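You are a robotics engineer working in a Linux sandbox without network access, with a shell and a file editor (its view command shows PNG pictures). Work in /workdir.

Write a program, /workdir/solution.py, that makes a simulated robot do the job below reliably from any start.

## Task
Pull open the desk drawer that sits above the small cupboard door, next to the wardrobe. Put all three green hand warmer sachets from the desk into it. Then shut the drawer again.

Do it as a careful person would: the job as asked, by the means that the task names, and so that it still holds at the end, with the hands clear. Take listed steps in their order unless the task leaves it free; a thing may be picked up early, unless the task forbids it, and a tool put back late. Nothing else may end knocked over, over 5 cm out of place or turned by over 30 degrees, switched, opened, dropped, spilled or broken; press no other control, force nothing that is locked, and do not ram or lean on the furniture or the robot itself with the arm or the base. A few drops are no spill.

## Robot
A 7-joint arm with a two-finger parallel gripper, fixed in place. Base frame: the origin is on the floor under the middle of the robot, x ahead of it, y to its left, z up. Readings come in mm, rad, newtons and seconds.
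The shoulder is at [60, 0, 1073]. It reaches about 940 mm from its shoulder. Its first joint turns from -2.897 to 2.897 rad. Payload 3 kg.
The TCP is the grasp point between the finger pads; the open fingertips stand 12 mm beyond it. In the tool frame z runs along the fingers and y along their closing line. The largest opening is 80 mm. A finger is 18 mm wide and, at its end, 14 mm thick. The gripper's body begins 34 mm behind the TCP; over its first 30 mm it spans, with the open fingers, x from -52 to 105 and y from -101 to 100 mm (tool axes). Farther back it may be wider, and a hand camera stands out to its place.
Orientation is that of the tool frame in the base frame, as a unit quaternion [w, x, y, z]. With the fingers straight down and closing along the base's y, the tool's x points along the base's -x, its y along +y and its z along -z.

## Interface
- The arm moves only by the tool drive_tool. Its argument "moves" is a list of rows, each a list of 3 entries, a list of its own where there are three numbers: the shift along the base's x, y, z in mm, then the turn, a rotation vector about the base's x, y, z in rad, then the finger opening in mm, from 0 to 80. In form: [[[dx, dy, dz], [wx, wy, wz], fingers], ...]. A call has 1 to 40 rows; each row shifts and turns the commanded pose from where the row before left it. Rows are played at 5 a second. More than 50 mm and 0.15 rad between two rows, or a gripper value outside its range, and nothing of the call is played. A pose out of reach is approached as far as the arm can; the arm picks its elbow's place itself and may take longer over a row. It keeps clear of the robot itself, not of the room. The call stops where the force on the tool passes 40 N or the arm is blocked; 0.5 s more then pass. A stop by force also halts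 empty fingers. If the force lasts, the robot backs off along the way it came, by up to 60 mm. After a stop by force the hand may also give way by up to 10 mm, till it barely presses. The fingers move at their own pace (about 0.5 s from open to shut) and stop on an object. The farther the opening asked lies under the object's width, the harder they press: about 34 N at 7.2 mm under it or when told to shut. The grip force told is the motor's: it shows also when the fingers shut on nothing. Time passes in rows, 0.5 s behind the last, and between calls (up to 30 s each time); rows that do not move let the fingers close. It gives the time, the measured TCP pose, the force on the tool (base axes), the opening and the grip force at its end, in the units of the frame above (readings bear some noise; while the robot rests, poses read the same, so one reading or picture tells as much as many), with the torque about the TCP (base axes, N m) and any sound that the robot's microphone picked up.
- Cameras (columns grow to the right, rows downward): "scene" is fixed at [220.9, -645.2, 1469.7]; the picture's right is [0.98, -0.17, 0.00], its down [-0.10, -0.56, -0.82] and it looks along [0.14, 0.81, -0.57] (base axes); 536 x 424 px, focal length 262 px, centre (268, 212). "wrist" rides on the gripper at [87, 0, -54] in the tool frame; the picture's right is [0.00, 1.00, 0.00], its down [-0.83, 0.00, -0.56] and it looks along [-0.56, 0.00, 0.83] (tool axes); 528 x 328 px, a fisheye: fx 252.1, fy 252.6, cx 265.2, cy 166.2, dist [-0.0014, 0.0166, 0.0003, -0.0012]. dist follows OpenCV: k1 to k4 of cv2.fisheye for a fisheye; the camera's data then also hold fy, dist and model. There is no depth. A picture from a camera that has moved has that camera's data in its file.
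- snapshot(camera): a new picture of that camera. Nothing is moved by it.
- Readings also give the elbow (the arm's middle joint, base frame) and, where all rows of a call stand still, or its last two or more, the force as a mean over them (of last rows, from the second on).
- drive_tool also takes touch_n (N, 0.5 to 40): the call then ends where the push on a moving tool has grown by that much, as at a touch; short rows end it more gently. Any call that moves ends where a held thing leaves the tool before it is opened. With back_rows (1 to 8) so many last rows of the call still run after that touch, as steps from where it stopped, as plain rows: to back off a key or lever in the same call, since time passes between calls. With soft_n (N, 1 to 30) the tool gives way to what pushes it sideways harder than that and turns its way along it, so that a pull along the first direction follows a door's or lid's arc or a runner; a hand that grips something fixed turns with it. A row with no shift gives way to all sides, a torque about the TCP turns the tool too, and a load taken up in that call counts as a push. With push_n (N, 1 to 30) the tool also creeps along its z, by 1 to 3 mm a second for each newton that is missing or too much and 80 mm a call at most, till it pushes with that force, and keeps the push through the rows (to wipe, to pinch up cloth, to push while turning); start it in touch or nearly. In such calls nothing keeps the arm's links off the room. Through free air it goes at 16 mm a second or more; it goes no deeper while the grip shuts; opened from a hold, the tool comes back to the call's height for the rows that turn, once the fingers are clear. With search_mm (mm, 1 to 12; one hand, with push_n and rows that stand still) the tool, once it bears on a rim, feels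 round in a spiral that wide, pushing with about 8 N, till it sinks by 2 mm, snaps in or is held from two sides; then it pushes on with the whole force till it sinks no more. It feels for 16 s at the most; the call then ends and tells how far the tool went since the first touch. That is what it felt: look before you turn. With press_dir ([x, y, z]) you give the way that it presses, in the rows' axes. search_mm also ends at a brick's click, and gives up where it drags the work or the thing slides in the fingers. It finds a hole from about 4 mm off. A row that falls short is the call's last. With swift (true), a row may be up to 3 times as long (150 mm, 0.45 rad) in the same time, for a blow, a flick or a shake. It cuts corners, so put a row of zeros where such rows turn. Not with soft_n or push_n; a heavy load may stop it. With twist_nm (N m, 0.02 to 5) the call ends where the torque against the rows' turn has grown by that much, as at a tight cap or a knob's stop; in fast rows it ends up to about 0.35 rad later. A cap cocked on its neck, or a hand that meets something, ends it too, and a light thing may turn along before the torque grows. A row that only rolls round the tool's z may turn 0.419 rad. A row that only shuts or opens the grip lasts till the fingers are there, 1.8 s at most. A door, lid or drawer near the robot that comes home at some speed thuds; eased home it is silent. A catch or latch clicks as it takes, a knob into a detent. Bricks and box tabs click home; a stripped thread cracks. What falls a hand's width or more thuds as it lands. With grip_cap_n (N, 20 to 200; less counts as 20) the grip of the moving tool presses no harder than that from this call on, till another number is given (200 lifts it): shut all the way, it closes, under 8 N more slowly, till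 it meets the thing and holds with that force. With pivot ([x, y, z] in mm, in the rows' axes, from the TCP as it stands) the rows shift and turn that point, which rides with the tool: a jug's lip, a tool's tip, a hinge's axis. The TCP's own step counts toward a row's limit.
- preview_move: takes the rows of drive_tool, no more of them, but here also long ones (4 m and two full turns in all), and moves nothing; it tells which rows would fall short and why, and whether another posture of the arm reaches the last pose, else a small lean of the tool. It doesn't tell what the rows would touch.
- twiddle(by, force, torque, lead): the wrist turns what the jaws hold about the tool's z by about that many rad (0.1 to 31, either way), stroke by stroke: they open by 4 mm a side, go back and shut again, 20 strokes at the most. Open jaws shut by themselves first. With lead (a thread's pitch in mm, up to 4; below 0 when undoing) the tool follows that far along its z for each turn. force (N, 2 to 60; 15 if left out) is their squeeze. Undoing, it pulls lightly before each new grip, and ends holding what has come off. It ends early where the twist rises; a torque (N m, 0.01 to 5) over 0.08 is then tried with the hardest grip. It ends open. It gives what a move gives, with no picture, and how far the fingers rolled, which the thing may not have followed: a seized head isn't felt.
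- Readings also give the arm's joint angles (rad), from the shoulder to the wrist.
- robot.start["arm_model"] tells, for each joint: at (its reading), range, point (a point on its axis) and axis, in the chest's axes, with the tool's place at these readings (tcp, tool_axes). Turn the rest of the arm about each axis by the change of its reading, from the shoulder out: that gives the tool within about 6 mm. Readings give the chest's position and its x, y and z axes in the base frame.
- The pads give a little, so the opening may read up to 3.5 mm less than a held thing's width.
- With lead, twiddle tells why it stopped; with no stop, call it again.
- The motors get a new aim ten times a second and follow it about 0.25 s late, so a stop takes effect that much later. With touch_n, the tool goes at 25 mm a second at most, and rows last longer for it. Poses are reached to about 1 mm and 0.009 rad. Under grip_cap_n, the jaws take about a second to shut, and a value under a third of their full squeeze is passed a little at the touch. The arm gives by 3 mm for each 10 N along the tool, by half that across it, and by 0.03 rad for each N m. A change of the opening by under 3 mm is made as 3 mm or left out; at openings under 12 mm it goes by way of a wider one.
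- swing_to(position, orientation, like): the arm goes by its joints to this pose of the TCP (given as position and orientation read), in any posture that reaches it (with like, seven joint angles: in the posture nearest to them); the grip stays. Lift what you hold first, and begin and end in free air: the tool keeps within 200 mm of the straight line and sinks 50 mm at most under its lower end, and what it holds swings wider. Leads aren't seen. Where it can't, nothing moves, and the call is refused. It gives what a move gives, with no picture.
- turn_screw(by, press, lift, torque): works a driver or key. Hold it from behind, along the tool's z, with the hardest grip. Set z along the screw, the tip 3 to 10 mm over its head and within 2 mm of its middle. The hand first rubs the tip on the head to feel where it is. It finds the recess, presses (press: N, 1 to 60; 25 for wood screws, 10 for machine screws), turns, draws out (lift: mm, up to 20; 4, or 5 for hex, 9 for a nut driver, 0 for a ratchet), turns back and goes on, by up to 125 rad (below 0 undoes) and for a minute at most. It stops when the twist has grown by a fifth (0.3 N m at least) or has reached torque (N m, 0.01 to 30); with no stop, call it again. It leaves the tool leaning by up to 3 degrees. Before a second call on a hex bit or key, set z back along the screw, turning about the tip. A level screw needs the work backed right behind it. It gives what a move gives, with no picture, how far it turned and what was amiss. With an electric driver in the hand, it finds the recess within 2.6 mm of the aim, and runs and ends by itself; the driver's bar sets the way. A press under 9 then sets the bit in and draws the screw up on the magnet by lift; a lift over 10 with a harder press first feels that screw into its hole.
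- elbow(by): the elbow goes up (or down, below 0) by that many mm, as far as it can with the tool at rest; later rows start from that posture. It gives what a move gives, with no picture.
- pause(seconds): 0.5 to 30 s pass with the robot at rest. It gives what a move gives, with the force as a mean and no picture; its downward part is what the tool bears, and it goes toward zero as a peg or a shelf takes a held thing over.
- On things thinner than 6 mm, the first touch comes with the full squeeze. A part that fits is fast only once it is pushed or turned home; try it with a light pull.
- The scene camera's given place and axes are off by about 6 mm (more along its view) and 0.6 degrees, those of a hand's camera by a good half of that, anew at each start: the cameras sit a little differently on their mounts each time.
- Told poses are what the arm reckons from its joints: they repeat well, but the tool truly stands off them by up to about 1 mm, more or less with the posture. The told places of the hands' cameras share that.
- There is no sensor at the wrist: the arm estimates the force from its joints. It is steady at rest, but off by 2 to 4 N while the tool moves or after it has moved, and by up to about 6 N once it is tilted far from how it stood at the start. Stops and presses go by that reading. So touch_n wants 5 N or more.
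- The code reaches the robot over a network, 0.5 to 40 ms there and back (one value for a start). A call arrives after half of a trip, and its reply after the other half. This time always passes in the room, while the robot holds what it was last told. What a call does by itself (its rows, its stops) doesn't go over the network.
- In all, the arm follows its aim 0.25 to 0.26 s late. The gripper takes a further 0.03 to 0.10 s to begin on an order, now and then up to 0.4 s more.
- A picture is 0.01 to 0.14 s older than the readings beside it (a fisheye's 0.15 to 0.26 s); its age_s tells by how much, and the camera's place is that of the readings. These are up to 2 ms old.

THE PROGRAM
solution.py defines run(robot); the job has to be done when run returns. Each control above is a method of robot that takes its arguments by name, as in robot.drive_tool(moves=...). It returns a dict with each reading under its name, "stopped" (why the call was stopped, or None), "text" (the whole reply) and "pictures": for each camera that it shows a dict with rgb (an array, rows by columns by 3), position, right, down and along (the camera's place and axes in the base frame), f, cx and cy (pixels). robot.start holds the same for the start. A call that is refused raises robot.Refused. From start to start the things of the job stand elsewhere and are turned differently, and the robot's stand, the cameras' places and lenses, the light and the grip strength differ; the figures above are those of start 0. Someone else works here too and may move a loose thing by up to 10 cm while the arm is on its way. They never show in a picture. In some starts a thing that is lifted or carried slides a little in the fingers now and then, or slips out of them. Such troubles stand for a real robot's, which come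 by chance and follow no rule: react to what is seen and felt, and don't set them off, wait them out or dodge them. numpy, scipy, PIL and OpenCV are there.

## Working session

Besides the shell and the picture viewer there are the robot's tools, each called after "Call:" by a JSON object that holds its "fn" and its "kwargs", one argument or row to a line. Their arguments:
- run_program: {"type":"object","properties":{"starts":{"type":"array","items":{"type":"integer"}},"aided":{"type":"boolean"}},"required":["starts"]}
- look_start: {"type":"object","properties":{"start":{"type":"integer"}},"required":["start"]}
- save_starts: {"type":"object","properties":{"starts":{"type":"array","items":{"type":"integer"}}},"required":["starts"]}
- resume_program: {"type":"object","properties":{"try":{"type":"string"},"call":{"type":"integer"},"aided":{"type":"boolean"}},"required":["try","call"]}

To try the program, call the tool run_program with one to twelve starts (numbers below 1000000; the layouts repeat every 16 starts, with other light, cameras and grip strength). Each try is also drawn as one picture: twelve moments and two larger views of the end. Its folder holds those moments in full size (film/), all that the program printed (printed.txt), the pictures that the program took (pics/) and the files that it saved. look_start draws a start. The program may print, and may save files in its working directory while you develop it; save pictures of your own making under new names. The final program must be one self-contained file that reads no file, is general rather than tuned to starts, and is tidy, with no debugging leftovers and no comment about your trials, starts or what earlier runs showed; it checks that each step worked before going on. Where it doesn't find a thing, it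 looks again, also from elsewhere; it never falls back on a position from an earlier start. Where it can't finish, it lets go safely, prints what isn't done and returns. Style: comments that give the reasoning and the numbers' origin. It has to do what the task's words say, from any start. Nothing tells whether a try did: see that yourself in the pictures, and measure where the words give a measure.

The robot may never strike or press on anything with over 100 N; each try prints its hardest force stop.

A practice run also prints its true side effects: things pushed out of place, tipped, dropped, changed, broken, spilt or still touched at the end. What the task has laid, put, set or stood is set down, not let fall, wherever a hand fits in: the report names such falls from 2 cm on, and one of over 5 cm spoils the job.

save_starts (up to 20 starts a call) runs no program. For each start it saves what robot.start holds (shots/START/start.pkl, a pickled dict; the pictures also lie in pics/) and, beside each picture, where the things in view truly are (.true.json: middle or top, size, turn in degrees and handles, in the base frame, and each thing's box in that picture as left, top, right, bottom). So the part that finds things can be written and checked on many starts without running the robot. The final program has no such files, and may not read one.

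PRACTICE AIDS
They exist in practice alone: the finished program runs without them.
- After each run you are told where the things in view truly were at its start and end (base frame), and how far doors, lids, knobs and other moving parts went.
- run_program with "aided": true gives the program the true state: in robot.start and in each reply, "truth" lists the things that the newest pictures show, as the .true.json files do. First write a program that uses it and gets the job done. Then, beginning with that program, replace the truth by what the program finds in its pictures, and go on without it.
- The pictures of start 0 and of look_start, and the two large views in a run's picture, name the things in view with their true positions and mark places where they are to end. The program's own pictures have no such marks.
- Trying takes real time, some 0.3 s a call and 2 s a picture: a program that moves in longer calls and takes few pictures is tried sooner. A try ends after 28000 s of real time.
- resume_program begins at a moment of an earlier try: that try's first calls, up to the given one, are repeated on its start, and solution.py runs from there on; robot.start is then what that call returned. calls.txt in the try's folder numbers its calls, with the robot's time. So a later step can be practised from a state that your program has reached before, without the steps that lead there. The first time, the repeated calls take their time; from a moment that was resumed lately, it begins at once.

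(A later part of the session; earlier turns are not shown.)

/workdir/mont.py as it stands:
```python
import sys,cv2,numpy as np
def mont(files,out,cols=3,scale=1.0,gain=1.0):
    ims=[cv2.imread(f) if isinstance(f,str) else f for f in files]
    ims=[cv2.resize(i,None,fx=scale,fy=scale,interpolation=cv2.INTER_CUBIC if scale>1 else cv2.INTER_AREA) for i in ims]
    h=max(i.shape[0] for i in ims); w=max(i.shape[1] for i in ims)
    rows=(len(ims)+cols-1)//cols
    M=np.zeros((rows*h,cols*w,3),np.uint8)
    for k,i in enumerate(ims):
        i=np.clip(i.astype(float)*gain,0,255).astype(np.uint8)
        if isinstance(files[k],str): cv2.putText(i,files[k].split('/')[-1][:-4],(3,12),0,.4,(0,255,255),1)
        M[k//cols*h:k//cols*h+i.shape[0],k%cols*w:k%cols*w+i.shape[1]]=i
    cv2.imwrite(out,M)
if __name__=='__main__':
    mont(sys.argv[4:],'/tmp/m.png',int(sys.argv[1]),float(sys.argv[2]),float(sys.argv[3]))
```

View /tmp/m.png

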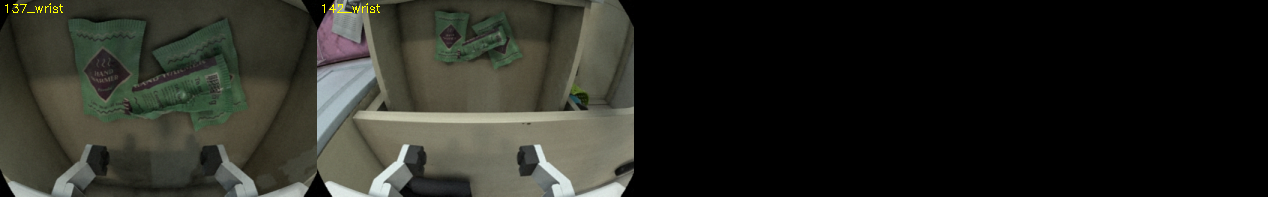

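```bash
cd /workdir && echo "RELEASE_OPENING = 54.0" >> solution.py
```

```text
(no output)
```

Call:
{"fn": "resume_program", "kwargs": {
  "try": "007_start5",
  "call": 109
}}

```text
start 5: the program ran to its end; ended at 192 s after 14 calls; force stops 0; side effects: none; picture: runs/015_start5/film.png
truly, at the start (base frame, mm): desk drawer middle [603.0, -251.0, 622.0], slid to 0.0 (shut 0.0, open 360.0); hand warmer sachet middle [558.0, -100.0, 763.0], turned 144.0 degrees; hand warmer sachet middle [531.0, 187.0, 763.0], turned -72.0 degrees; hand warmer sachet middle [688.0, 132.0, 763.0], turned 109.0 degrees
truly, at the end (base frame, mm): desk drawer middle [365.0, -251.0, 622.0], slid to 237.8 (shut 0.0, open 360.0); hand warmer sachet middle [338.0, -233.0, 592.0]; desk drawer top [411.0, -251.0, 583.0], turned -90.0 degrees; hand warmer sachet middle [324.0, -185.0, 592.0]; hand warmer sachet middle [315.0, -206.0, 591.0]; black joggers middle [752.0, -374.0, 824.0], its own corners (two of the hem, then the upper outer ends) [[663.0, -452.0, 837.0], [640.0, -449.0, 839.0], [862.0, -359.0, 820.0], [850.0, -375.0, 827.0]], the middle of its top edge [829.0, -252.0, 806.0], 23% lying open; grey joggers middle [739.0, -366.0, 781.0], its own corners (two of the hem, then the upper outer ends) [[836.0, -298.0, 800.0], [859.0, -307.0, 804.0], [629.0, -368.0, 776.0], [644.0, -353.0, 784.0]], the middle of its top edge [651.0, -484.0, 776.0], 24% lying open
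truly, parts that move: desk drawer slides from 0 (shut) to 360 (open) mm: 0 at the start, 0 to 237.8 on the way, 237.8 at the end; desk cupboard door turns from 0 (shut) to 88 (open) degrees: 0 at the start, 0 to 0 on the way, 0 at the end
```

```bash
cd /workdir && cut -c1-70 runs/015_start5/log.txt; python3 mont.py 4 0.6 1.6 $(ls runs/015_start5/pics/*wrist.png | tail -4)
```

```text
  t173.2 __init__ p [ 337.  -258.1  601.7] F  g 54.0 q [-0.78  0.92  0
# desk [ 387.70111872 -258.44017837    3.14635832] room 265.7095288453
  t174.3 release p [ 50.7   0.5 601.7] F [0. 1. 1.] g 54.0 q [-0.78  0
  t176.2 release p [ 50.7   0.2 674.5] F [ 2. -2.  0.] g 54.0 q [-0.76
# free False
  t181.3 release p [ 49.6  -0.3 599.3] F [ 1. -1.  4.] g 54.0 q [-0.78
  t182.6 release p [ 49.6  -0.7 601.1] F [-0. -1.  5.] g 79.9 q [-0.78
  t183.7 release p [ 50.4   7.3 600.6] F [-0. -2.  7.] g 79.9 q [-0.77
  t185.6 release p [ 50.2   1.5 674.8] F [ 2. -2.  1.] g 79.9 q [-0.74
# free True
  t189.6 clear_hand p [ 50.5   1.5 960.8] F [ 2. -2.  2.] g 79.9 q [-0
  t190.8 look_in_drawer p [ 50.6  -0.2 879.8] F [ 1. -1.  0.] g 79.9 q
# stowed 1 film 1.36 (-52.0, 30.0)
```

View /tmp/m.png

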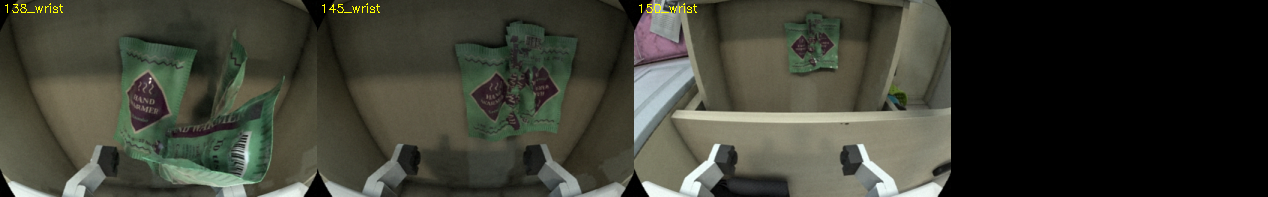

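```bash
cd /workdir && cat build.sh && cat src/a_head.py src/b_drawer_vision.py src/c_sachet_vision.py
```

```text
#!/bin/bash
# ./build.sh [final]
cd /workdir; cat src/[a-f]_*.py > solution.py
[ "$1" = final ] || cat dev.py >> solution.py
python3 -c "import runpy; runpy.run_path('/workdir/solution.py')"; awk 'length>100{print FILENAME": "FNR}' src/*.py
"""Open the desk drawer above the cupboard door, put the three green sachets in, shut it.

All places are found anew in the wrist camera's pictures and by touch. The only things known
beforehand are sizes: those of the furniture, the sachets and the robot. Lengths are in mm.

Most geometry is written in the desk frame (u, v, z). Its origin lies on the floor under the
middle of the shut drawer's handle bar; u points out of the drawer, v to the left as seen by
someone facing the desk, z up.
"""
import itertools

import cv2
import numpy as np
from scipy import ndimage, optimize
from scipy.spatial.transform import Rotation

UP = np.array([0.0, 0.0, 1.0])

# The furniture's sizes, measured in rectified pictures (desk frame).
DESK_TOP = 760.0
DESK_EDGE = -16.0       # u of the top's front edge
WALL = -500.0           # u of the wall behind the desk
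WARDROBE = -240.0       # v of the wardrobe's side
WING = 570.0            # v of the edge of the desk's left wing
CORNER_RADIUS = 200.0   # of the inner corner between front edge and wing
HANDLE_Z = 639.0
FRONT = -34.0           # u of the white fronts of drawer and door
FRONT_HALF = 207.0      # half their width
BOX_FRONT = -66.0       # u of the inner face of the drawer box's front wall, when shut
BOX_HALF = 172.0        # half the box's inner width
BOX_FLOOR = 583.0
# Centre line of the bow handle as (u, v), from foot to foot.
BOW = np.array([(-27, -56), (-18, -55.5), (-8, -49), (-3, -35), (-0.7, -18), (0, 0),
                (-0.7, 18), (-3, 35), (-8, 49), (-18, 55.5), (-27, 56)], float)

SACHET_COUNT = 3
SACHET_SIZE = (82.0, 118.0)
# In View.greenness the film lies about 0.18 over the wood, its purple diamond 0.25 under it, and
# the wood varies by 0.04. Half the film's contrast tells them apart.
GREEN = 0.09

# The robot, from its description; the mounting plate was measured in pictures.
SHOULDER = np.array([60.0, 0.0, 1073.0])
FINGERTIP = 12.0                                # beyond the TCP
HAND_BACK, HAND_CAMERA_SIDE = 52.0, 105.0       # the body's span along the tool's -x and +x
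HAND_HALF, HAND_BEGINS = 101.0, 34.0            # along +-y; behind the TCP
PLATE = ((-195.0, 155.0), (-135.0, 210.0))      # x and y ranges; it is level with the drawer's top


class Trouble(Exception):
    """A step that did not work and cannot be mended where it happened."""


# ---------------------------------------------------------------- geometry

def unit(vector):
    return np.asarray(vector, float) / np.linalg.norm(vector)


def level(angle):
    """The horizontal unit vector at this bearing."""
    return np.array([np.cos(angle), np.sin(angle), 0.0])


def at_height(position, z):
    return np.append(position[:2], z)


def bearing(vector):
    return np.arctan2(vector[1], vector[0])


def wrap(angle):
    return (angle + np.pi) % (2 * np.pi) - np.pi


def tool_axes(z, x):
    """Rotation matrix of a tool whose fingers point along z, its camera on the side of x."""
    z = unit(z)
    x = unit(x - z * (x @ z))
    return np.column_stack([x, np.cross(z, x), z])


class Desk:
    """The desk frame: where the shut drawer's handle is, and which way it pulls."""

    def __init__(self, x, y, yaw):
        self.params = np.array([x, y, yaw])
        self.yaw = yaw
        self.origin = np.array([x, y, 0.0])
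        self.u = level(yaw)
        self.v = np.cross(self.u, UP)
        self.axes = np.array([self.u, self.v, UP])

    def point(self, uvz):
        return self.origin + np.asarray(uvz, float) @ self.axes

    def local(self, xyz):
        return (np.asarray(xyz, float) - self.origin) @ self.axes.T

    def shifted(self, along_u):
        return Desk(*(self.origin + self.u * along_u)[:2], self.yaw)


def inside_desk_edge(u, v):
    """How far (u, v) lies on the L-shaped top from its free edge; below 0 beyond the edge."""
    du, dv = DESK_EDGE + CORNER_RADIUS - u, v - (WING - CORNER_RADIUS)
    return np.where((du > 0) & (dv > 0), np.hypot(du, dv), np.maximum(du, dv)) - CORNER_RADIUS


# ---------------------------------------------------------------- pictures

class View:
    """A picture of the fisheye wrist camera, to be read at points of the room.

    Colours are kept as logarithms: exposure and colour cast then only add constants, which
    drop out of every comparison between two places.
    """

    def __init__(self, picture):
        self.data = picture
        self.position = np.asarray(picture["position"], float)
        self.axes = np.array([picture["right"], picture["down"], picture["along"]], float)
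        # A little blur and an offset of 8 grey levels keep grain in dark places quiet.
        smooth = cv2.GaussianBlur(np.asarray(picture["rgb"], np.float32), (0, 0), 0.7)
        red, green, blue = np.moveaxis(np.log(smooth + 8), -1, 0)
        self.light = (red + green + blue) / 3
        self.blueness = cv2.GaussianBlur(blue - red, (0, 0), 0.8)
        self.greenness = cv2.GaussianBlur(green - (red + blue) / 2, (0, 0), 0.8)

    def pixels(self, points):
        """(column, row) of base-frame points; far outside for those the lens does not show."""
        x, y, z = np.moveaxis((np.asarray(points, float) - self.position) @ self.axes.T, -1, 0)
        radius = np.hypot(x, y) + 1e-9
        angle = np.arctan2(radius, z)
        scale = angle * np.polyval([*self.data["dist"][::-1], 1], angle ** 2) / radius
        pixel = np.stack([self.data["cx"] + self.data["f"] * x * scale,
                          self.data["cy"] + self.data["fy"] * y * scale], -1)
        return np.where(angle[..., None] < 1.05, pixel, -1e3)  # black corners begin at 1.07 rad

    @staticmethod
    def read(channel, pixels):
        return ndimage.map_coordinates(channel, [pixels[..., 1], pixels[..., 0]],
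                                       order=1, cval=np.nan)

    def at(self, channel, points):
        """A channel's values at base-frame points; NaN outside the picture."""
        return self.read(channel, self.pixels(points))


def plane_grid(first, second, height):
    """Points (a, b, height) for all a in first (rows) and b in second (columns)."""
    a, b = np.meshgrid(first, second, indexing="ij")
    return np.stack([a, b, np.full(a.shape, float(height))], -1)


def disc(radius):
    return cv2.getStructuringElement(cv2.MORPH_ELLIPSE, (2 * radius + 1,) * 2)


# ---------------------------------------------------------------- finding the drawer

def bow_model():
    """Five lines along the bow: three that span the bar's width, two that run just beside it."""
    tangent = np.gradient(BOW, axis=0)
    normal = tangent[:, ::-1] * [1, -1] / np.linalg.norm(tangent, axis=1, keepdims=True)
    lines = np.array([BOW + offset * normal for offset in (0, -4.5, 4.5, -14, 14)])
    return np.concatenate([lines, np.full((*lines.shape[:2], 1), HANDLE_Z)], -1)


def front_borders():
    """Points where white front meets wooden frame, and for each a point 1 mm into the white."""
    across = np.linspace(-190, 190, 14)
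    border = [((v, z), (0, up)) for z, up in ((571, 1), (548, -1)) for v in across]
    border += [((side * FRONT_HALF, z), (-side, 0))
               for side in (-1, 1) for z in (600, 630, 660, 690, 520, 480, 440)]
    points = np.array([(FRONT, *place) for place, _ in border])
    inward = np.array([(0, *way) for _, way in border], float)
    return points, points + inward, points + np.cross(inward, [1.0, 0, 0])


BOW_POINTS = bow_model()
BORDERS = front_borders()
BOW_DARK = 0.3  # least contrast of a handle; the black bar on white gives over 1 from close by


def bow_contrast(view, desk):
    """By how much each point of the bow is darker than its surroundings on both sides."""
    light = view.at(view.light, desk.point(BOW_POINTS))
    return np.nan_to_num(light[3:].mean(0) - light[:3].mean(0))


def border_contrast(view, desk):
    """By how much the picture turns bluer across each border, 1.5 px to either side of it."""
    point, inward, along = (view.pixels(desk.point(points)) for points in BORDERS)
    normal = (along - point)[:, ::-1] * [1, -1]
    normal *= np.sign(np.sum(normal * (inward - point), 1, keepdims=True))
    normal *= 1.5 / (np.linalg.norm(normal, axis=1, keepdims=True) + 1e-9)
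    return np.nan_to_num(view.read(view.blueness, point + normal)
                         - view.read(view.blueness, point - normal))


def fit_desk(views, guess):
    """The desk frame near guess whose handle and borders match the pictures best."""
    scale = np.array([1.0, 1.0, 1 / 150])  # a unit of yaw moves the borders by about 1 mm

    def misfit(change):
        desk = Desk(*(guess.params + change * scale))
        # Colour contrasts are about a quarter of the handle's, hence their weight.
        return -sum(bow_contrast(view, desk).mean() + 4 * border_contrast(view, desk).mean()
                    for view in views)

    start = min(([0, 0, turn] for turn in range(-14, 15, 2)), key=lambda c: misfit(np.array(c)))
    simplex = np.vstack([start, start + 3 * np.eye(3)])
    best = optimize.minimize(misfit, start, method="Nelder-Mead",
                             options={"initial_simplex": simplex, "xatol": 0.05, "fatol": 1e-4})
    return Desk(*(guess.params + best.x * scale))


def is_the_drawer(view, desk):
    """Whether this is a dark bow on a white front, over a plain door with a handle at its left.

    That tells the wanted drawer from the desk's chest of three, which has the same handles.
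    """
    door = view.pixels(desk.point([(FRONT, v, z) for v in range(-120, 121, 20)
                                   for z in range(200, 501, 10)]))
    # Seen steeply, the drawer's own handle hangs in front of the door.
    bow = view.pixels(desk.point(BOW_POINTS[0]))
    bow_step = np.linalg.norm(np.diff(bow, axis=0), axis=1).max()
    uncovered = np.linalg.norm(door[:, None] - bow, axis=2).min(1) > bow_step
    door_light = view.read(view.light, door[uncovered])
    door_light = door_light[np.isfinite(door_light)]
    if len(door_light) < len(door) / 3:
        return False
    upright = [(u, v, z) for u in (-30, -15, 0) for v in (172, 180, 188) for z in (280, 335, 390)]
    upright_light = np.nan_to_num(view.at(view.light, desk.point(upright)), nan=np.inf)
    white = np.median(door_light)
    return bool(np.quantile(bow_contrast(view, desk), 0.2) > BOW_DARK
                and border_contrast(view, desk).mean() > 0.02
                and white - np.quantile(door_light, 0.02) < 0.55
                and white - upright_light.min() > 0.55)


def detect_desk(view):
    """Search a picture for the drawer; the desk frame, or None."""
    # Mapped onto the level of the handle, the bow has its true shape from any viewpoint.
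    cell = 3.0
    span = np.arange(-1000, 1000, cell)
    light = view.at(view.light, plane_grid(span, span, HANDLE_Z))
    light = np.nan_to_num(light, nan=np.nanmin(light)).astype(np.float32)
    thin_dark = cv2.morphologyEx(light, cv2.MORPH_BLACKHAT, disc(5))
    seeds = np.argwhere(thin_dark[30:-30, 30:-30] > BOW_DARK) + 30
    found = []
    for yaw in np.radians(np.arange(0, 360, 5)):
        desks_way = Desk(0, 0, yaw)
        facing = (view.position[:2] - span[seeds]) @ desks_way.u[:2] > 0
        if not facing.any():
            continue
        steps = np.rint(desks_way.point(BOW_POINTS)[..., :2] / cell).astype(int)
        cells = seeds[facing][:, None, None] + steps
        dark = thin_dark[cells[..., 0], cells[..., 1]]
        ridge = np.minimum(dark[:, 0] - dark[:, 3:].mean(1), 0.8)
        score = ridge.mean(1) - ridge.std(1)  # the whole bow has to be there, evenly
        found.append((score.max(), *span[seeds[facing][score.argmax()]], yaw))
    for _, x, y, yaw in sorted(found, reverse=True)[:6]:
        desk = fit_desk([view], Desk(x, y, yaw))
        if is_the_drawer(view, desk):
            return desk
    return None


# ---------------------------------------------------------------- finding sachets

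def hidden_by_hand(view, pixels):
    """Pixels that show the hand itself, with a margin for the camera's seat and any opening."""
    row, off_centre = pixels[..., 1] - view.data["cy"], np.abs(pixels[..., 0] - view.data["cx"])
    return (row > 128) | ((row > 52) & (off_centre > 40) & (off_centre < 100 + 1.2 * (row - 25)))


class Sachet:
    """A sachet as seen from above, in the desk frame."""

    def __init__(self, outline, whole):
        centre, sides, angle = cv2.minAreaRect(outline.astype(np.float32))
        self.outline = cv2.convexHull(outline.astype(np.float32))
        self.centre = np.array(centre)
        angle = np.radians(angle) + (np.pi / 2 if sides[1] > sides[0] else 0)
        self.lengthwise = level(angle)[:2]
        self.whole = whole  # False where the picture's border or a finger cuts it

    def depth(self, place):
        """How far a place lies inside the outline."""
        return cv2.pointPolygonTest(self.outline, (float(place[0]), float(place[1])), True)


class DeskView:
    """What one picture shows on the desk top: the sachets, and dark things to keep clear of."""

    CELL = 2.0
    GRID = plane_grid(np.arange(WALL, 400, CELL), np.arange(WARDROBE, 1100, CELL), DESK_TOP + 3)

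    def __init__(self, view, desk):
        self.view, self.desk = view, desk
        pixels = view.pixels(desk.point(self.GRID))
        light, green = view.read(view.light, pixels), view.read(view.greenness, pixels)
        self.seen = np.isfinite(light) & ~hidden_by_hand(view, pixels)
        inside = inside_desk_edge(self.GRID[..., 0], self.GRID[..., 1])
        top = self.seen & (inside > 15)
        self.sachets, self.dark = [], np.zeros(view.light.shape, np.float32)
        if top.sum() < 2000:
            return
        # Bare wood is the commonest thing on the top, so it sets the medians.
        wood_light, wood_green = np.median(light[top]), np.median(green[top])
        self.sachets = self.find_sachets(np.nan_to_num(green - wood_green), inside)
        self.dark = self.find_dark(wood_light, wood_green)

    def find_sachets(self, green, inside):
        # A sachet may overhang the edge; the green basket seen beyond it is far below.
        film = (green > GREEN) & (inside > -8)
        film = cv2.morphologyEx(film.astype(np.uint8), cv2.MORPH_OPEN, disc(1))
        # The diamond nearly cuts the green in two; it counts where it lies between green.
        diamonds = (green < -GREEN) & (cv2.morphologyEx(film, cv2.MORPH_CLOSE, disc(20)) > 0)
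        blobs = cv2.morphologyEx(film | diamonds, cv2.MORPH_CLOSE, disc(4))
        blobs = ndimage.binary_fill_holes(blobs)
        labels, count = ndimage.label(blobs)
        unseen = cv2.dilate((~self.seen).astype(np.uint8), disc(2)) > 0
        sachet_cells = SACHET_SIZE[0] * SACHET_SIZE[1] / self.CELL ** 2
        sachets = []
        for label in range(1, count + 1):
            blob = labels == label
            if film[blob].sum() < 0.08 * sachet_cells or inside[blob].max() < 15:
                continue
            places = self.GRID[blob][:, :2]
            parts = [places]
            if blob.sum() > 1.45 * sachet_cells:  # sachets that touch: share out by diamonds
                marks, n = ndimage.label(ndimage.binary_opening(blob & (green < -GREEN), disc(3)))
                middles = np.array([self.GRID[marks == k + 1][:, :2].mean(0) for k in range(n)])
                if n > 1:
                    nearest = np.linalg.norm(places[:, None] - middles, axis=2).argmin(1)
                    parts = [places[nearest == k] for k in range(n)]
            sachets += [Sachet(part, not unseen[blob].any()) for part in parts]
        return sachets

    def find_dark(self, wood_light, wood_green):
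        """Picture mask of the other things on the desk, which are all dark; shadows are lighter."""
        view = self.view
        film = (view.greenness > wood_green + GREEN).astype(np.uint8)
        sachets = ndimage.binary_fill_holes(cv2.morphologyEx(film, cv2.MORPH_CLOSE, disc(3)))
        purple = cv2.dilate((view.greenness < wood_green - 2 * GREEN).astype(np.uint8), disc(2))
        dark = ((view.light < wood_light - 0.6) & ~sachets & (purple == 0)).astype(np.uint8)
        dark = cv2.morphologyEx(dark, cv2.MORPH_OPEN, disc(2))
        return cv2.morphologyEx(dark, cv2.MORPH_CLOSE, disc(4)).astype(np.float32)

    def darkness(self, points):
        """1 for base-frame points seen against a dark thing, 0 against free desk, else NaN."""
        pixels = self.view.pixels(points)
        return np.where(hidden_by_hand(self.view, pixels), np.nan, View.read(self.dark, pixels))
```

```bash
cd /workdir && cat src/d_arm.py src/e_drawer.py
```

```text
# ---------------------------------------------------------------- moving

# A hand that points about downward is described by a stance: (TCP, roll, tilt).
# Roll is the last joint's angle with the elbow up: 0 has the camera on the robot's side, -pi on
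# the far side. Tilt leans the fingers toward the camera's side.
ROLL_RANGE = (-3.3, 1.75)   # the joint's range, less 0.35 rad for an elbow that is not quite up


def roll_for(position, heading):
    """The roll that puts the camera at this bearing from the TCP."""
    middle = np.mean(ROLL_RANGE)
    return wrap(bearing(position - SHOULDER) - heading - np.pi - middle) + middle


def leaning(heading, tilt):
    side = level(heading)
    return tool_axes(-UP * np.cos(tilt) + side * np.sin(tilt), side)


def stance_axes(position, roll, tilt):
    return leaning(bearing(position - SHOULDER) - np.pi - roll, tilt)


def stretch(position, axes):
    """Distance from shoulder to wrist for a tool pose; the straight arm spans 719 mm."""
    # By the arm's model the last two axes cross 207 mm behind the TCP, 88 mm from the wrist.
    crossing = position - 207 * axes[:, 2] - SHOULDER
    along = crossing @ axes[:, 2]
    return np.hypot(along, np.linalg.norm(crossing - along * axes[:, 2]) - 88)


class Arm:
    """Moves in absolute poses, on top of the robot's relative rows."""

    def __init__(self, robot):
        self.robot = robot
        self.opening = 80.0
        self.note(robot.start)

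    def note(self, reply):
        w, x, y, z = reply["orientation"]
        self.reply = reply
        self.position = np.array(reply["position"], float)
        self.axes = Rotation.from_quat([x, y, z, w]).as_matrix()
        self.force = np.array(reply["wrist_force"], float)
        self.gap = reply["finger_gap"]
        return reply["stopped"]

    def heard(self, sound):
        """Whether the microphone picked this up during the last call."""
        return sound in str(self.reply.get("heard"))

    def look(self):
        self.robot.pause(seconds=0.5)  # the picture is up to 0.26 s older than the camera's place
        return View(self.robot.snapshot(camera="wrist")["pictures"]["wrist"])

    def play(self, rows, **options):
        """Play rows; why the robot stopped, or None."""
        for first in range(0, len(rows), 40):
            stopped = self.note(self.robot.drive_tool(moves=rows[first:first + 40], **options))
            if stopped:
                return stopped
        return None

    def rows_through(self, poses, step, turn=0.12):
        rows, position, axes = [], self.position, self.axes
        for next_position, next_axes in poses:
            shift = next_position - position
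            twist = Rotation.from_matrix(next_axes @ axes.T).as_rotvec()
            n = int(np.ceil(max(np.linalg.norm(shift) / step, np.linalg.norm(twist) / turn, 1)))
            rows += [[(shift / n).tolist(), (twist / n).tolist(), self.opening]] * n
            position, axes = next_position, next_axes
        return rows

    def line(self, position, axes=None, step=40.0, **options):
        """Go straight, by step mm a row; why the robot stopped, or None."""
        axes = self.axes if axes is None else axes
        return self.play(self.rows_through([(position, axes)], step), **options)

    def go(self, position, axes=None, step=40.0):
        """Go straight through free air."""
        self.arrived(self.line(position, axes, step), position)

    def arrived(self, stopped, position):
        miss = np.linalg.norm(self.position - position)
        if stopped or miss > 10:
            raise Trouble(f"a move ended {miss:.0f} mm short ({stopped or 'out of reach'})")

    def stance(self):
        side = np.cross(UP, self.axes[:, 1])
        tilt = np.arctan2(self.axes[:, 2] @ unit(side), -self.axes[2, 2])
        return self.position, roll_for(self.position, bearing(side)), tilt

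    def glide(self, *stances, step=40.0):
        """Go through stances, rolling the way that the last joint allows; why stopped, or None."""
        poses, now = [], self.stance()
        for goal in stances:
            swing = wrap(bearing(goal[0] - SHOULDER) - bearing(now[0] - SHOULDER))
            turn = abs(swing - (goal[1] - now[1])) + abs(goal[2] - now[2])
            n = int(np.ceil(max(np.linalg.norm(goal[0] - now[0]) / step, turn / 0.12, 1)))
            for part in np.arange(1, n + 1) / n:
                position, roll, tilt = (a + (b - a) * part for a, b in zip(now, goal))
                poses.append((position, stance_axes(position, roll, tilt)))
            now = goal
        return self.play(self.rows_through(poses, step + 5, turn=0.14))

    def visit(self, *stances):
        """Glide through free air."""
        self.arrived(self.glide(*stances), stances[-1][0])

    def grip(self, opening, rows=1, **options):
        self.opening = float(opening)
        return self.play([[[0, 0, 0], [0, 0, 0], self.opening]] * rows, **options)

    def square_up(self):
        """Bring back the plain elbow-up posture, for which rolls and reaches are reckoned.

        The hand has to point down and have 200 mm of free air around it.
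        """
        position, roll, _ = self.stance()
        plain = [bearing(position - SHOULDER), 0.0, 0.0, 2.3, 0.0, 1.0, roll]
        drift = np.abs(np.array(self.reply["joint angles"]) - plain)[[0, 2, 4, 6]].max()
        if drift > 0.35:
            self.arrived(self.note(self.robot.swing_to(
                position=position.tolist(), orientation=self.reply["orientation"],
                like=[float(angle) for angle in plain])), position)


# ---------------------------------------------------------------- working the drawer

# The hand needs its own length between the desk's edge and the drawer's front wall.
HAND_TRAVEL = HAND_BACK + HAND_CAMERA_SIDE + DESK_EDGE - BOX_FRONT
WANTED_TRAVEL = HAND_TRAVEL + 50.0
CRUISE_Z = 960.0        # an empty hand clears the clothes on the desk (top at 871) by 75 mm
TURNING_PLACE = (50.0, -80.0, 900.0)    # far enough out that the shoulder does not flip over


def upright(desk, u, v, z, tilt=0.0):
    """The stance at a desk-frame point with the camera on the room's side."""
    position = desk.point([u, v, z])
    return position, roll_for(position, bearing(desk.u)), tilt


def rest(arm, desk):
    """Go high over the desk's edge, clear of everything, and straighten the arm's posture."""
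    arm.visit(upright(desk, 20, 150, 1080))
    arm.square_up()


def find_desk(arm):
    """Look round for the drawer; the desk frame."""

    def turn_to(angle):
        # Drawn in to 300 mm from the first axis, the hand can circle before the room is known.
        now = bearing(arm.position - SHOULDER)
        arm.visit(*[(SHOULDER + 300 * level(a), 0.0, 0.0)
                    for a in np.linspace(now, angle, 2 + int(abs(angle - now) / 0.3))])

    for angle in (bearing(arm.position - SHOULDER), 0.0, -0.8, 0.8, -1.6, 1.6):
        turn_to(angle)
        far = detect_desk(arm.look())
        if far is None:
            continue
        # From afar the camera's own error makes up to 15 mm; look again from close in front.
        turn_to(bearing(far.point([110, 0, 0]) - SHOULDER))
        for place in ((110, 0, 900), (130, -40, 940), (100, 40, 980)):
            arm.visit(upright(far, *place))
            near = detect_desk(arm.look())
            if near is not None and np.linalg.norm(near.origin - far.origin) < 40:
                return near
    raise Trouble("the drawer was not found")


class Drawer:
    """Opens and shuts the drawer by its handle, and keeps the desk frame."""

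    def __init__(self, arm, desk):
        self.arm, self.desk = arm, desk
        self.travel = 0.0       # how far it stands open
        self.sight_bias = 0.0   # the camera's error along u when it sights the handle
        # The hand's attitude on the handle, its jaws above and below the bar. The body reaches
        # 100 mm above the jaws, so it only clears the desk when nearly level (10 degrees down).
        # Coming 35 degrees from the right keeps the wrist away from the robot's plate and within
        # its joints' ranges; the camera is on the left.
        pitch, slant = np.radians([10, 35])
        ahead = -desk.u * np.cos(pitch) - UP * np.sin(pitch)
        self.axes = tool_axes(ahead * np.cos(slant) + desk.v * np.sin(slant), desk.v)

    def free_travel(self):
        """How far the drawer can come out before its front meets the robot's mounting plate."""
        plate = plane_grid(np.linspace(*PLATE[0], 120), np.linspace(*PLATE[1], 120), 0)
        u, v, _ = self.desk.local(plate.reshape(-1, 3)).T
        return np.min(u[np.abs(v) < FRONT_HALF + 3], initial=np.inf) - FRONT

    def hand_out(self):
        """The TCP's u."""
        return self.desk.local(self.arm.position)[0]

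    def go_beside(self, z, step=40.0):
        """Go to a point of the shaft in which the hand sinks and rises, right of the handle."""
        self.arm.go(self.desk.point([self.travel + 50, -80, z]), self.axes, step)

    def approach(self):
        """Turn the hand level, above the handle."""
        self.arm.visit(upright(self.desk, 110, -40, CRUISE_Z))
        self.arm.opening = 50.0  # 20 mm of room over and under the bar
        self.arm.go(self.desk.point(TURNING_PLACE), self.axes)
        self.go_beside(TURNING_PLACE[2])

    def leave(self):
        """Rise, and turn the hand downward again well above the desk."""
        arm = self.arm
        self.go_beside(TURNING_PLACE[2])
        arm.go(self.desk.point(TURNING_PLACE), self.axes)
        stance = upright(self.desk, 90, -20, CRUISE_Z)
        arm.go(stance[0], stance_axes(*stance))
        rest(arm, self.desk)

    def sight(self):
        """From above the handle, read how far the drawer stands open; None if it is not seen."""

        def contrast(out, aside):
            return bow_contrast(view, Desk(*self.desk.point([out, aside, 0])[:2], self.desk.yaw))

        for z in (790, 830):
            self.go_beside(z)
            view = self.arm.look()
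            out, aside = max(((out, aside) for out in np.arange(-20, self.travel + 40, 2.0)
                              for aside in np.arange(-12, 13, 3.0)),
                             key=lambda place: contrast(*place).mean())
            out = max(out + np.arange(-2, 2.1, 0.25), key=lambda o: contrast(o, aside).mean())
            if np.quantile(contrast(out, aside), 0.2) > BOW_DARK:
                return out - self.sight_bias
        return None

    def check_travel(self):
        """Sight the handle. The arm's own reading is finer, so it stands unless the bar slipped."""
        seen = self.sight()
        if seen is not None and abs(seen - self.travel) > 2:
            self.travel = max(seen, 0.0)
        return seen is not None

    def feel_front(self):
        """Touch the shut drawer's front and correct the desk frame's depth; the correction."""
        touching = -11.0  # the TCP's u as the upper open fingertip meets the front, by its shape
        self.go_beside(HANDLE_Z + 5)
        self.arm.go(self.desk.point([12, 0, HANDLE_Z]), self.axes, step=25)
        for force in (7, 10):  # a false alarm of the force estimate stops too early
            stopped = self.arm.line(self.desk.point([touching - 14, 0, HANDLE_Z]), self.axes,
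                                    step=4, touch_n=force)
            error = self.hand_out() - touching
            if stopped and abs(error) < 11:
                self.desk = self.desk.shifted(error)
                return error
        raise Trouble("the drawer's front is not where it was seen")

    def take_handle(self):
        """Close on the bar, which lies 4 mm behind the TCP to leave some grip in hand."""
        self.arm.go(self.desk.point([self.travel - 4, 0, HANDLE_Z]), self.axes, step=20)
        self.arm.grip(0, grip_cap_n=200)
        return 7 < self.arm.gap < 15  # the bar is 11 mm thick

    def release_handle(self):
        self.arm.grip(50)
        self.go_beside(HANDLE_Z + 5, step=20)

    def let_go(self):
        """After a failed step, draw back from the handle; only there does the hand lie level."""
        if self.arm.axes[2, 2] > -0.5:
            self.arm.grip(50)
            self.go_beside(max(self.arm.position[2], HANDLE_Z + 5), step=20)
            self.leave()

    def slide_to(self, travel):
        """Draw the held drawer out, or push it in, with a gentle start and end."""
        distance, start = travel - self.travel, self.hand_out()
        part = 0.5 - 0.5 * np.cos(np.linspace(0, np.pi, 5 + int(abs(distance) / 14)))
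        rows = [[(self.desk.u * step).tolist(), [0, 0, 0], 0.0]
                for step in np.diff(part) * distance]
        # Giving way sideways makes up for the degree or so by which the runners may be misjudged.
        self.arm.play(rows, soft_n=12)
        self.travel += self.hand_out() - start

    def press_home(self):
        """Ease the held drawer in until its catch clicks, which may take up to 25 N."""
        for force in (12, 20, 28):
            # The arm gives by 0.3 mm a newton, so the aim lies that much, and 3 mm, beyond home.
            start, beyond = self.hand_out(), 0.3 * force + 3
            self.arm.line(self.arm.position - self.desk.u * (self.travel + beyond),
                          step=2, touch_n=force)
            self.travel = max(self.travel + self.hand_out() - start, 0.0)
            if self.arm.heard("click"):
                return

    def open(self):
        room = self.free_travel()
        # Stay 25 mm off the plate where that leaves the hand 10 mm to either side, else 12 mm.
        goal = min(WANTED_TRAVEL, max(room - 25, min(HAND_TRAVEL + 20, room - 12)))
        self.approach()
        seen = self.sight()
        if seen is None:
            raise Trouble("the handle is not in sight")
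        self.sight_bias = seen - self.feel_front()
        for attempt in range(4):
            if attempt:
                self.go_beside(HANDLE_Z + 5)
            if self.take_handle():
                self.slide_to(goal)
            self.release_handle()
            self.check_travel()
            if self.travel > goal - 6:
                break
        self.leave()
        if self.travel < HAND_TRAVEL + 8:
            raise Trouble(f"the drawer came out by only {self.travel:.0f} mm")

    def shut(self):
        rest(self.arm, self.desk)
        self.approach()
        self.check_travel()
        for _ in range(3):
            self.go_beside(HANDLE_Z + 5)
            if self.take_handle():
                if self.travel > 12:
                    self.slide_to(10)
                self.press_home()
            self.release_handle()
            if self.check_travel() and self.travel < 1.5:
                self.leave()
                return
        raise Trouble("the drawer was not seen to shut")
```

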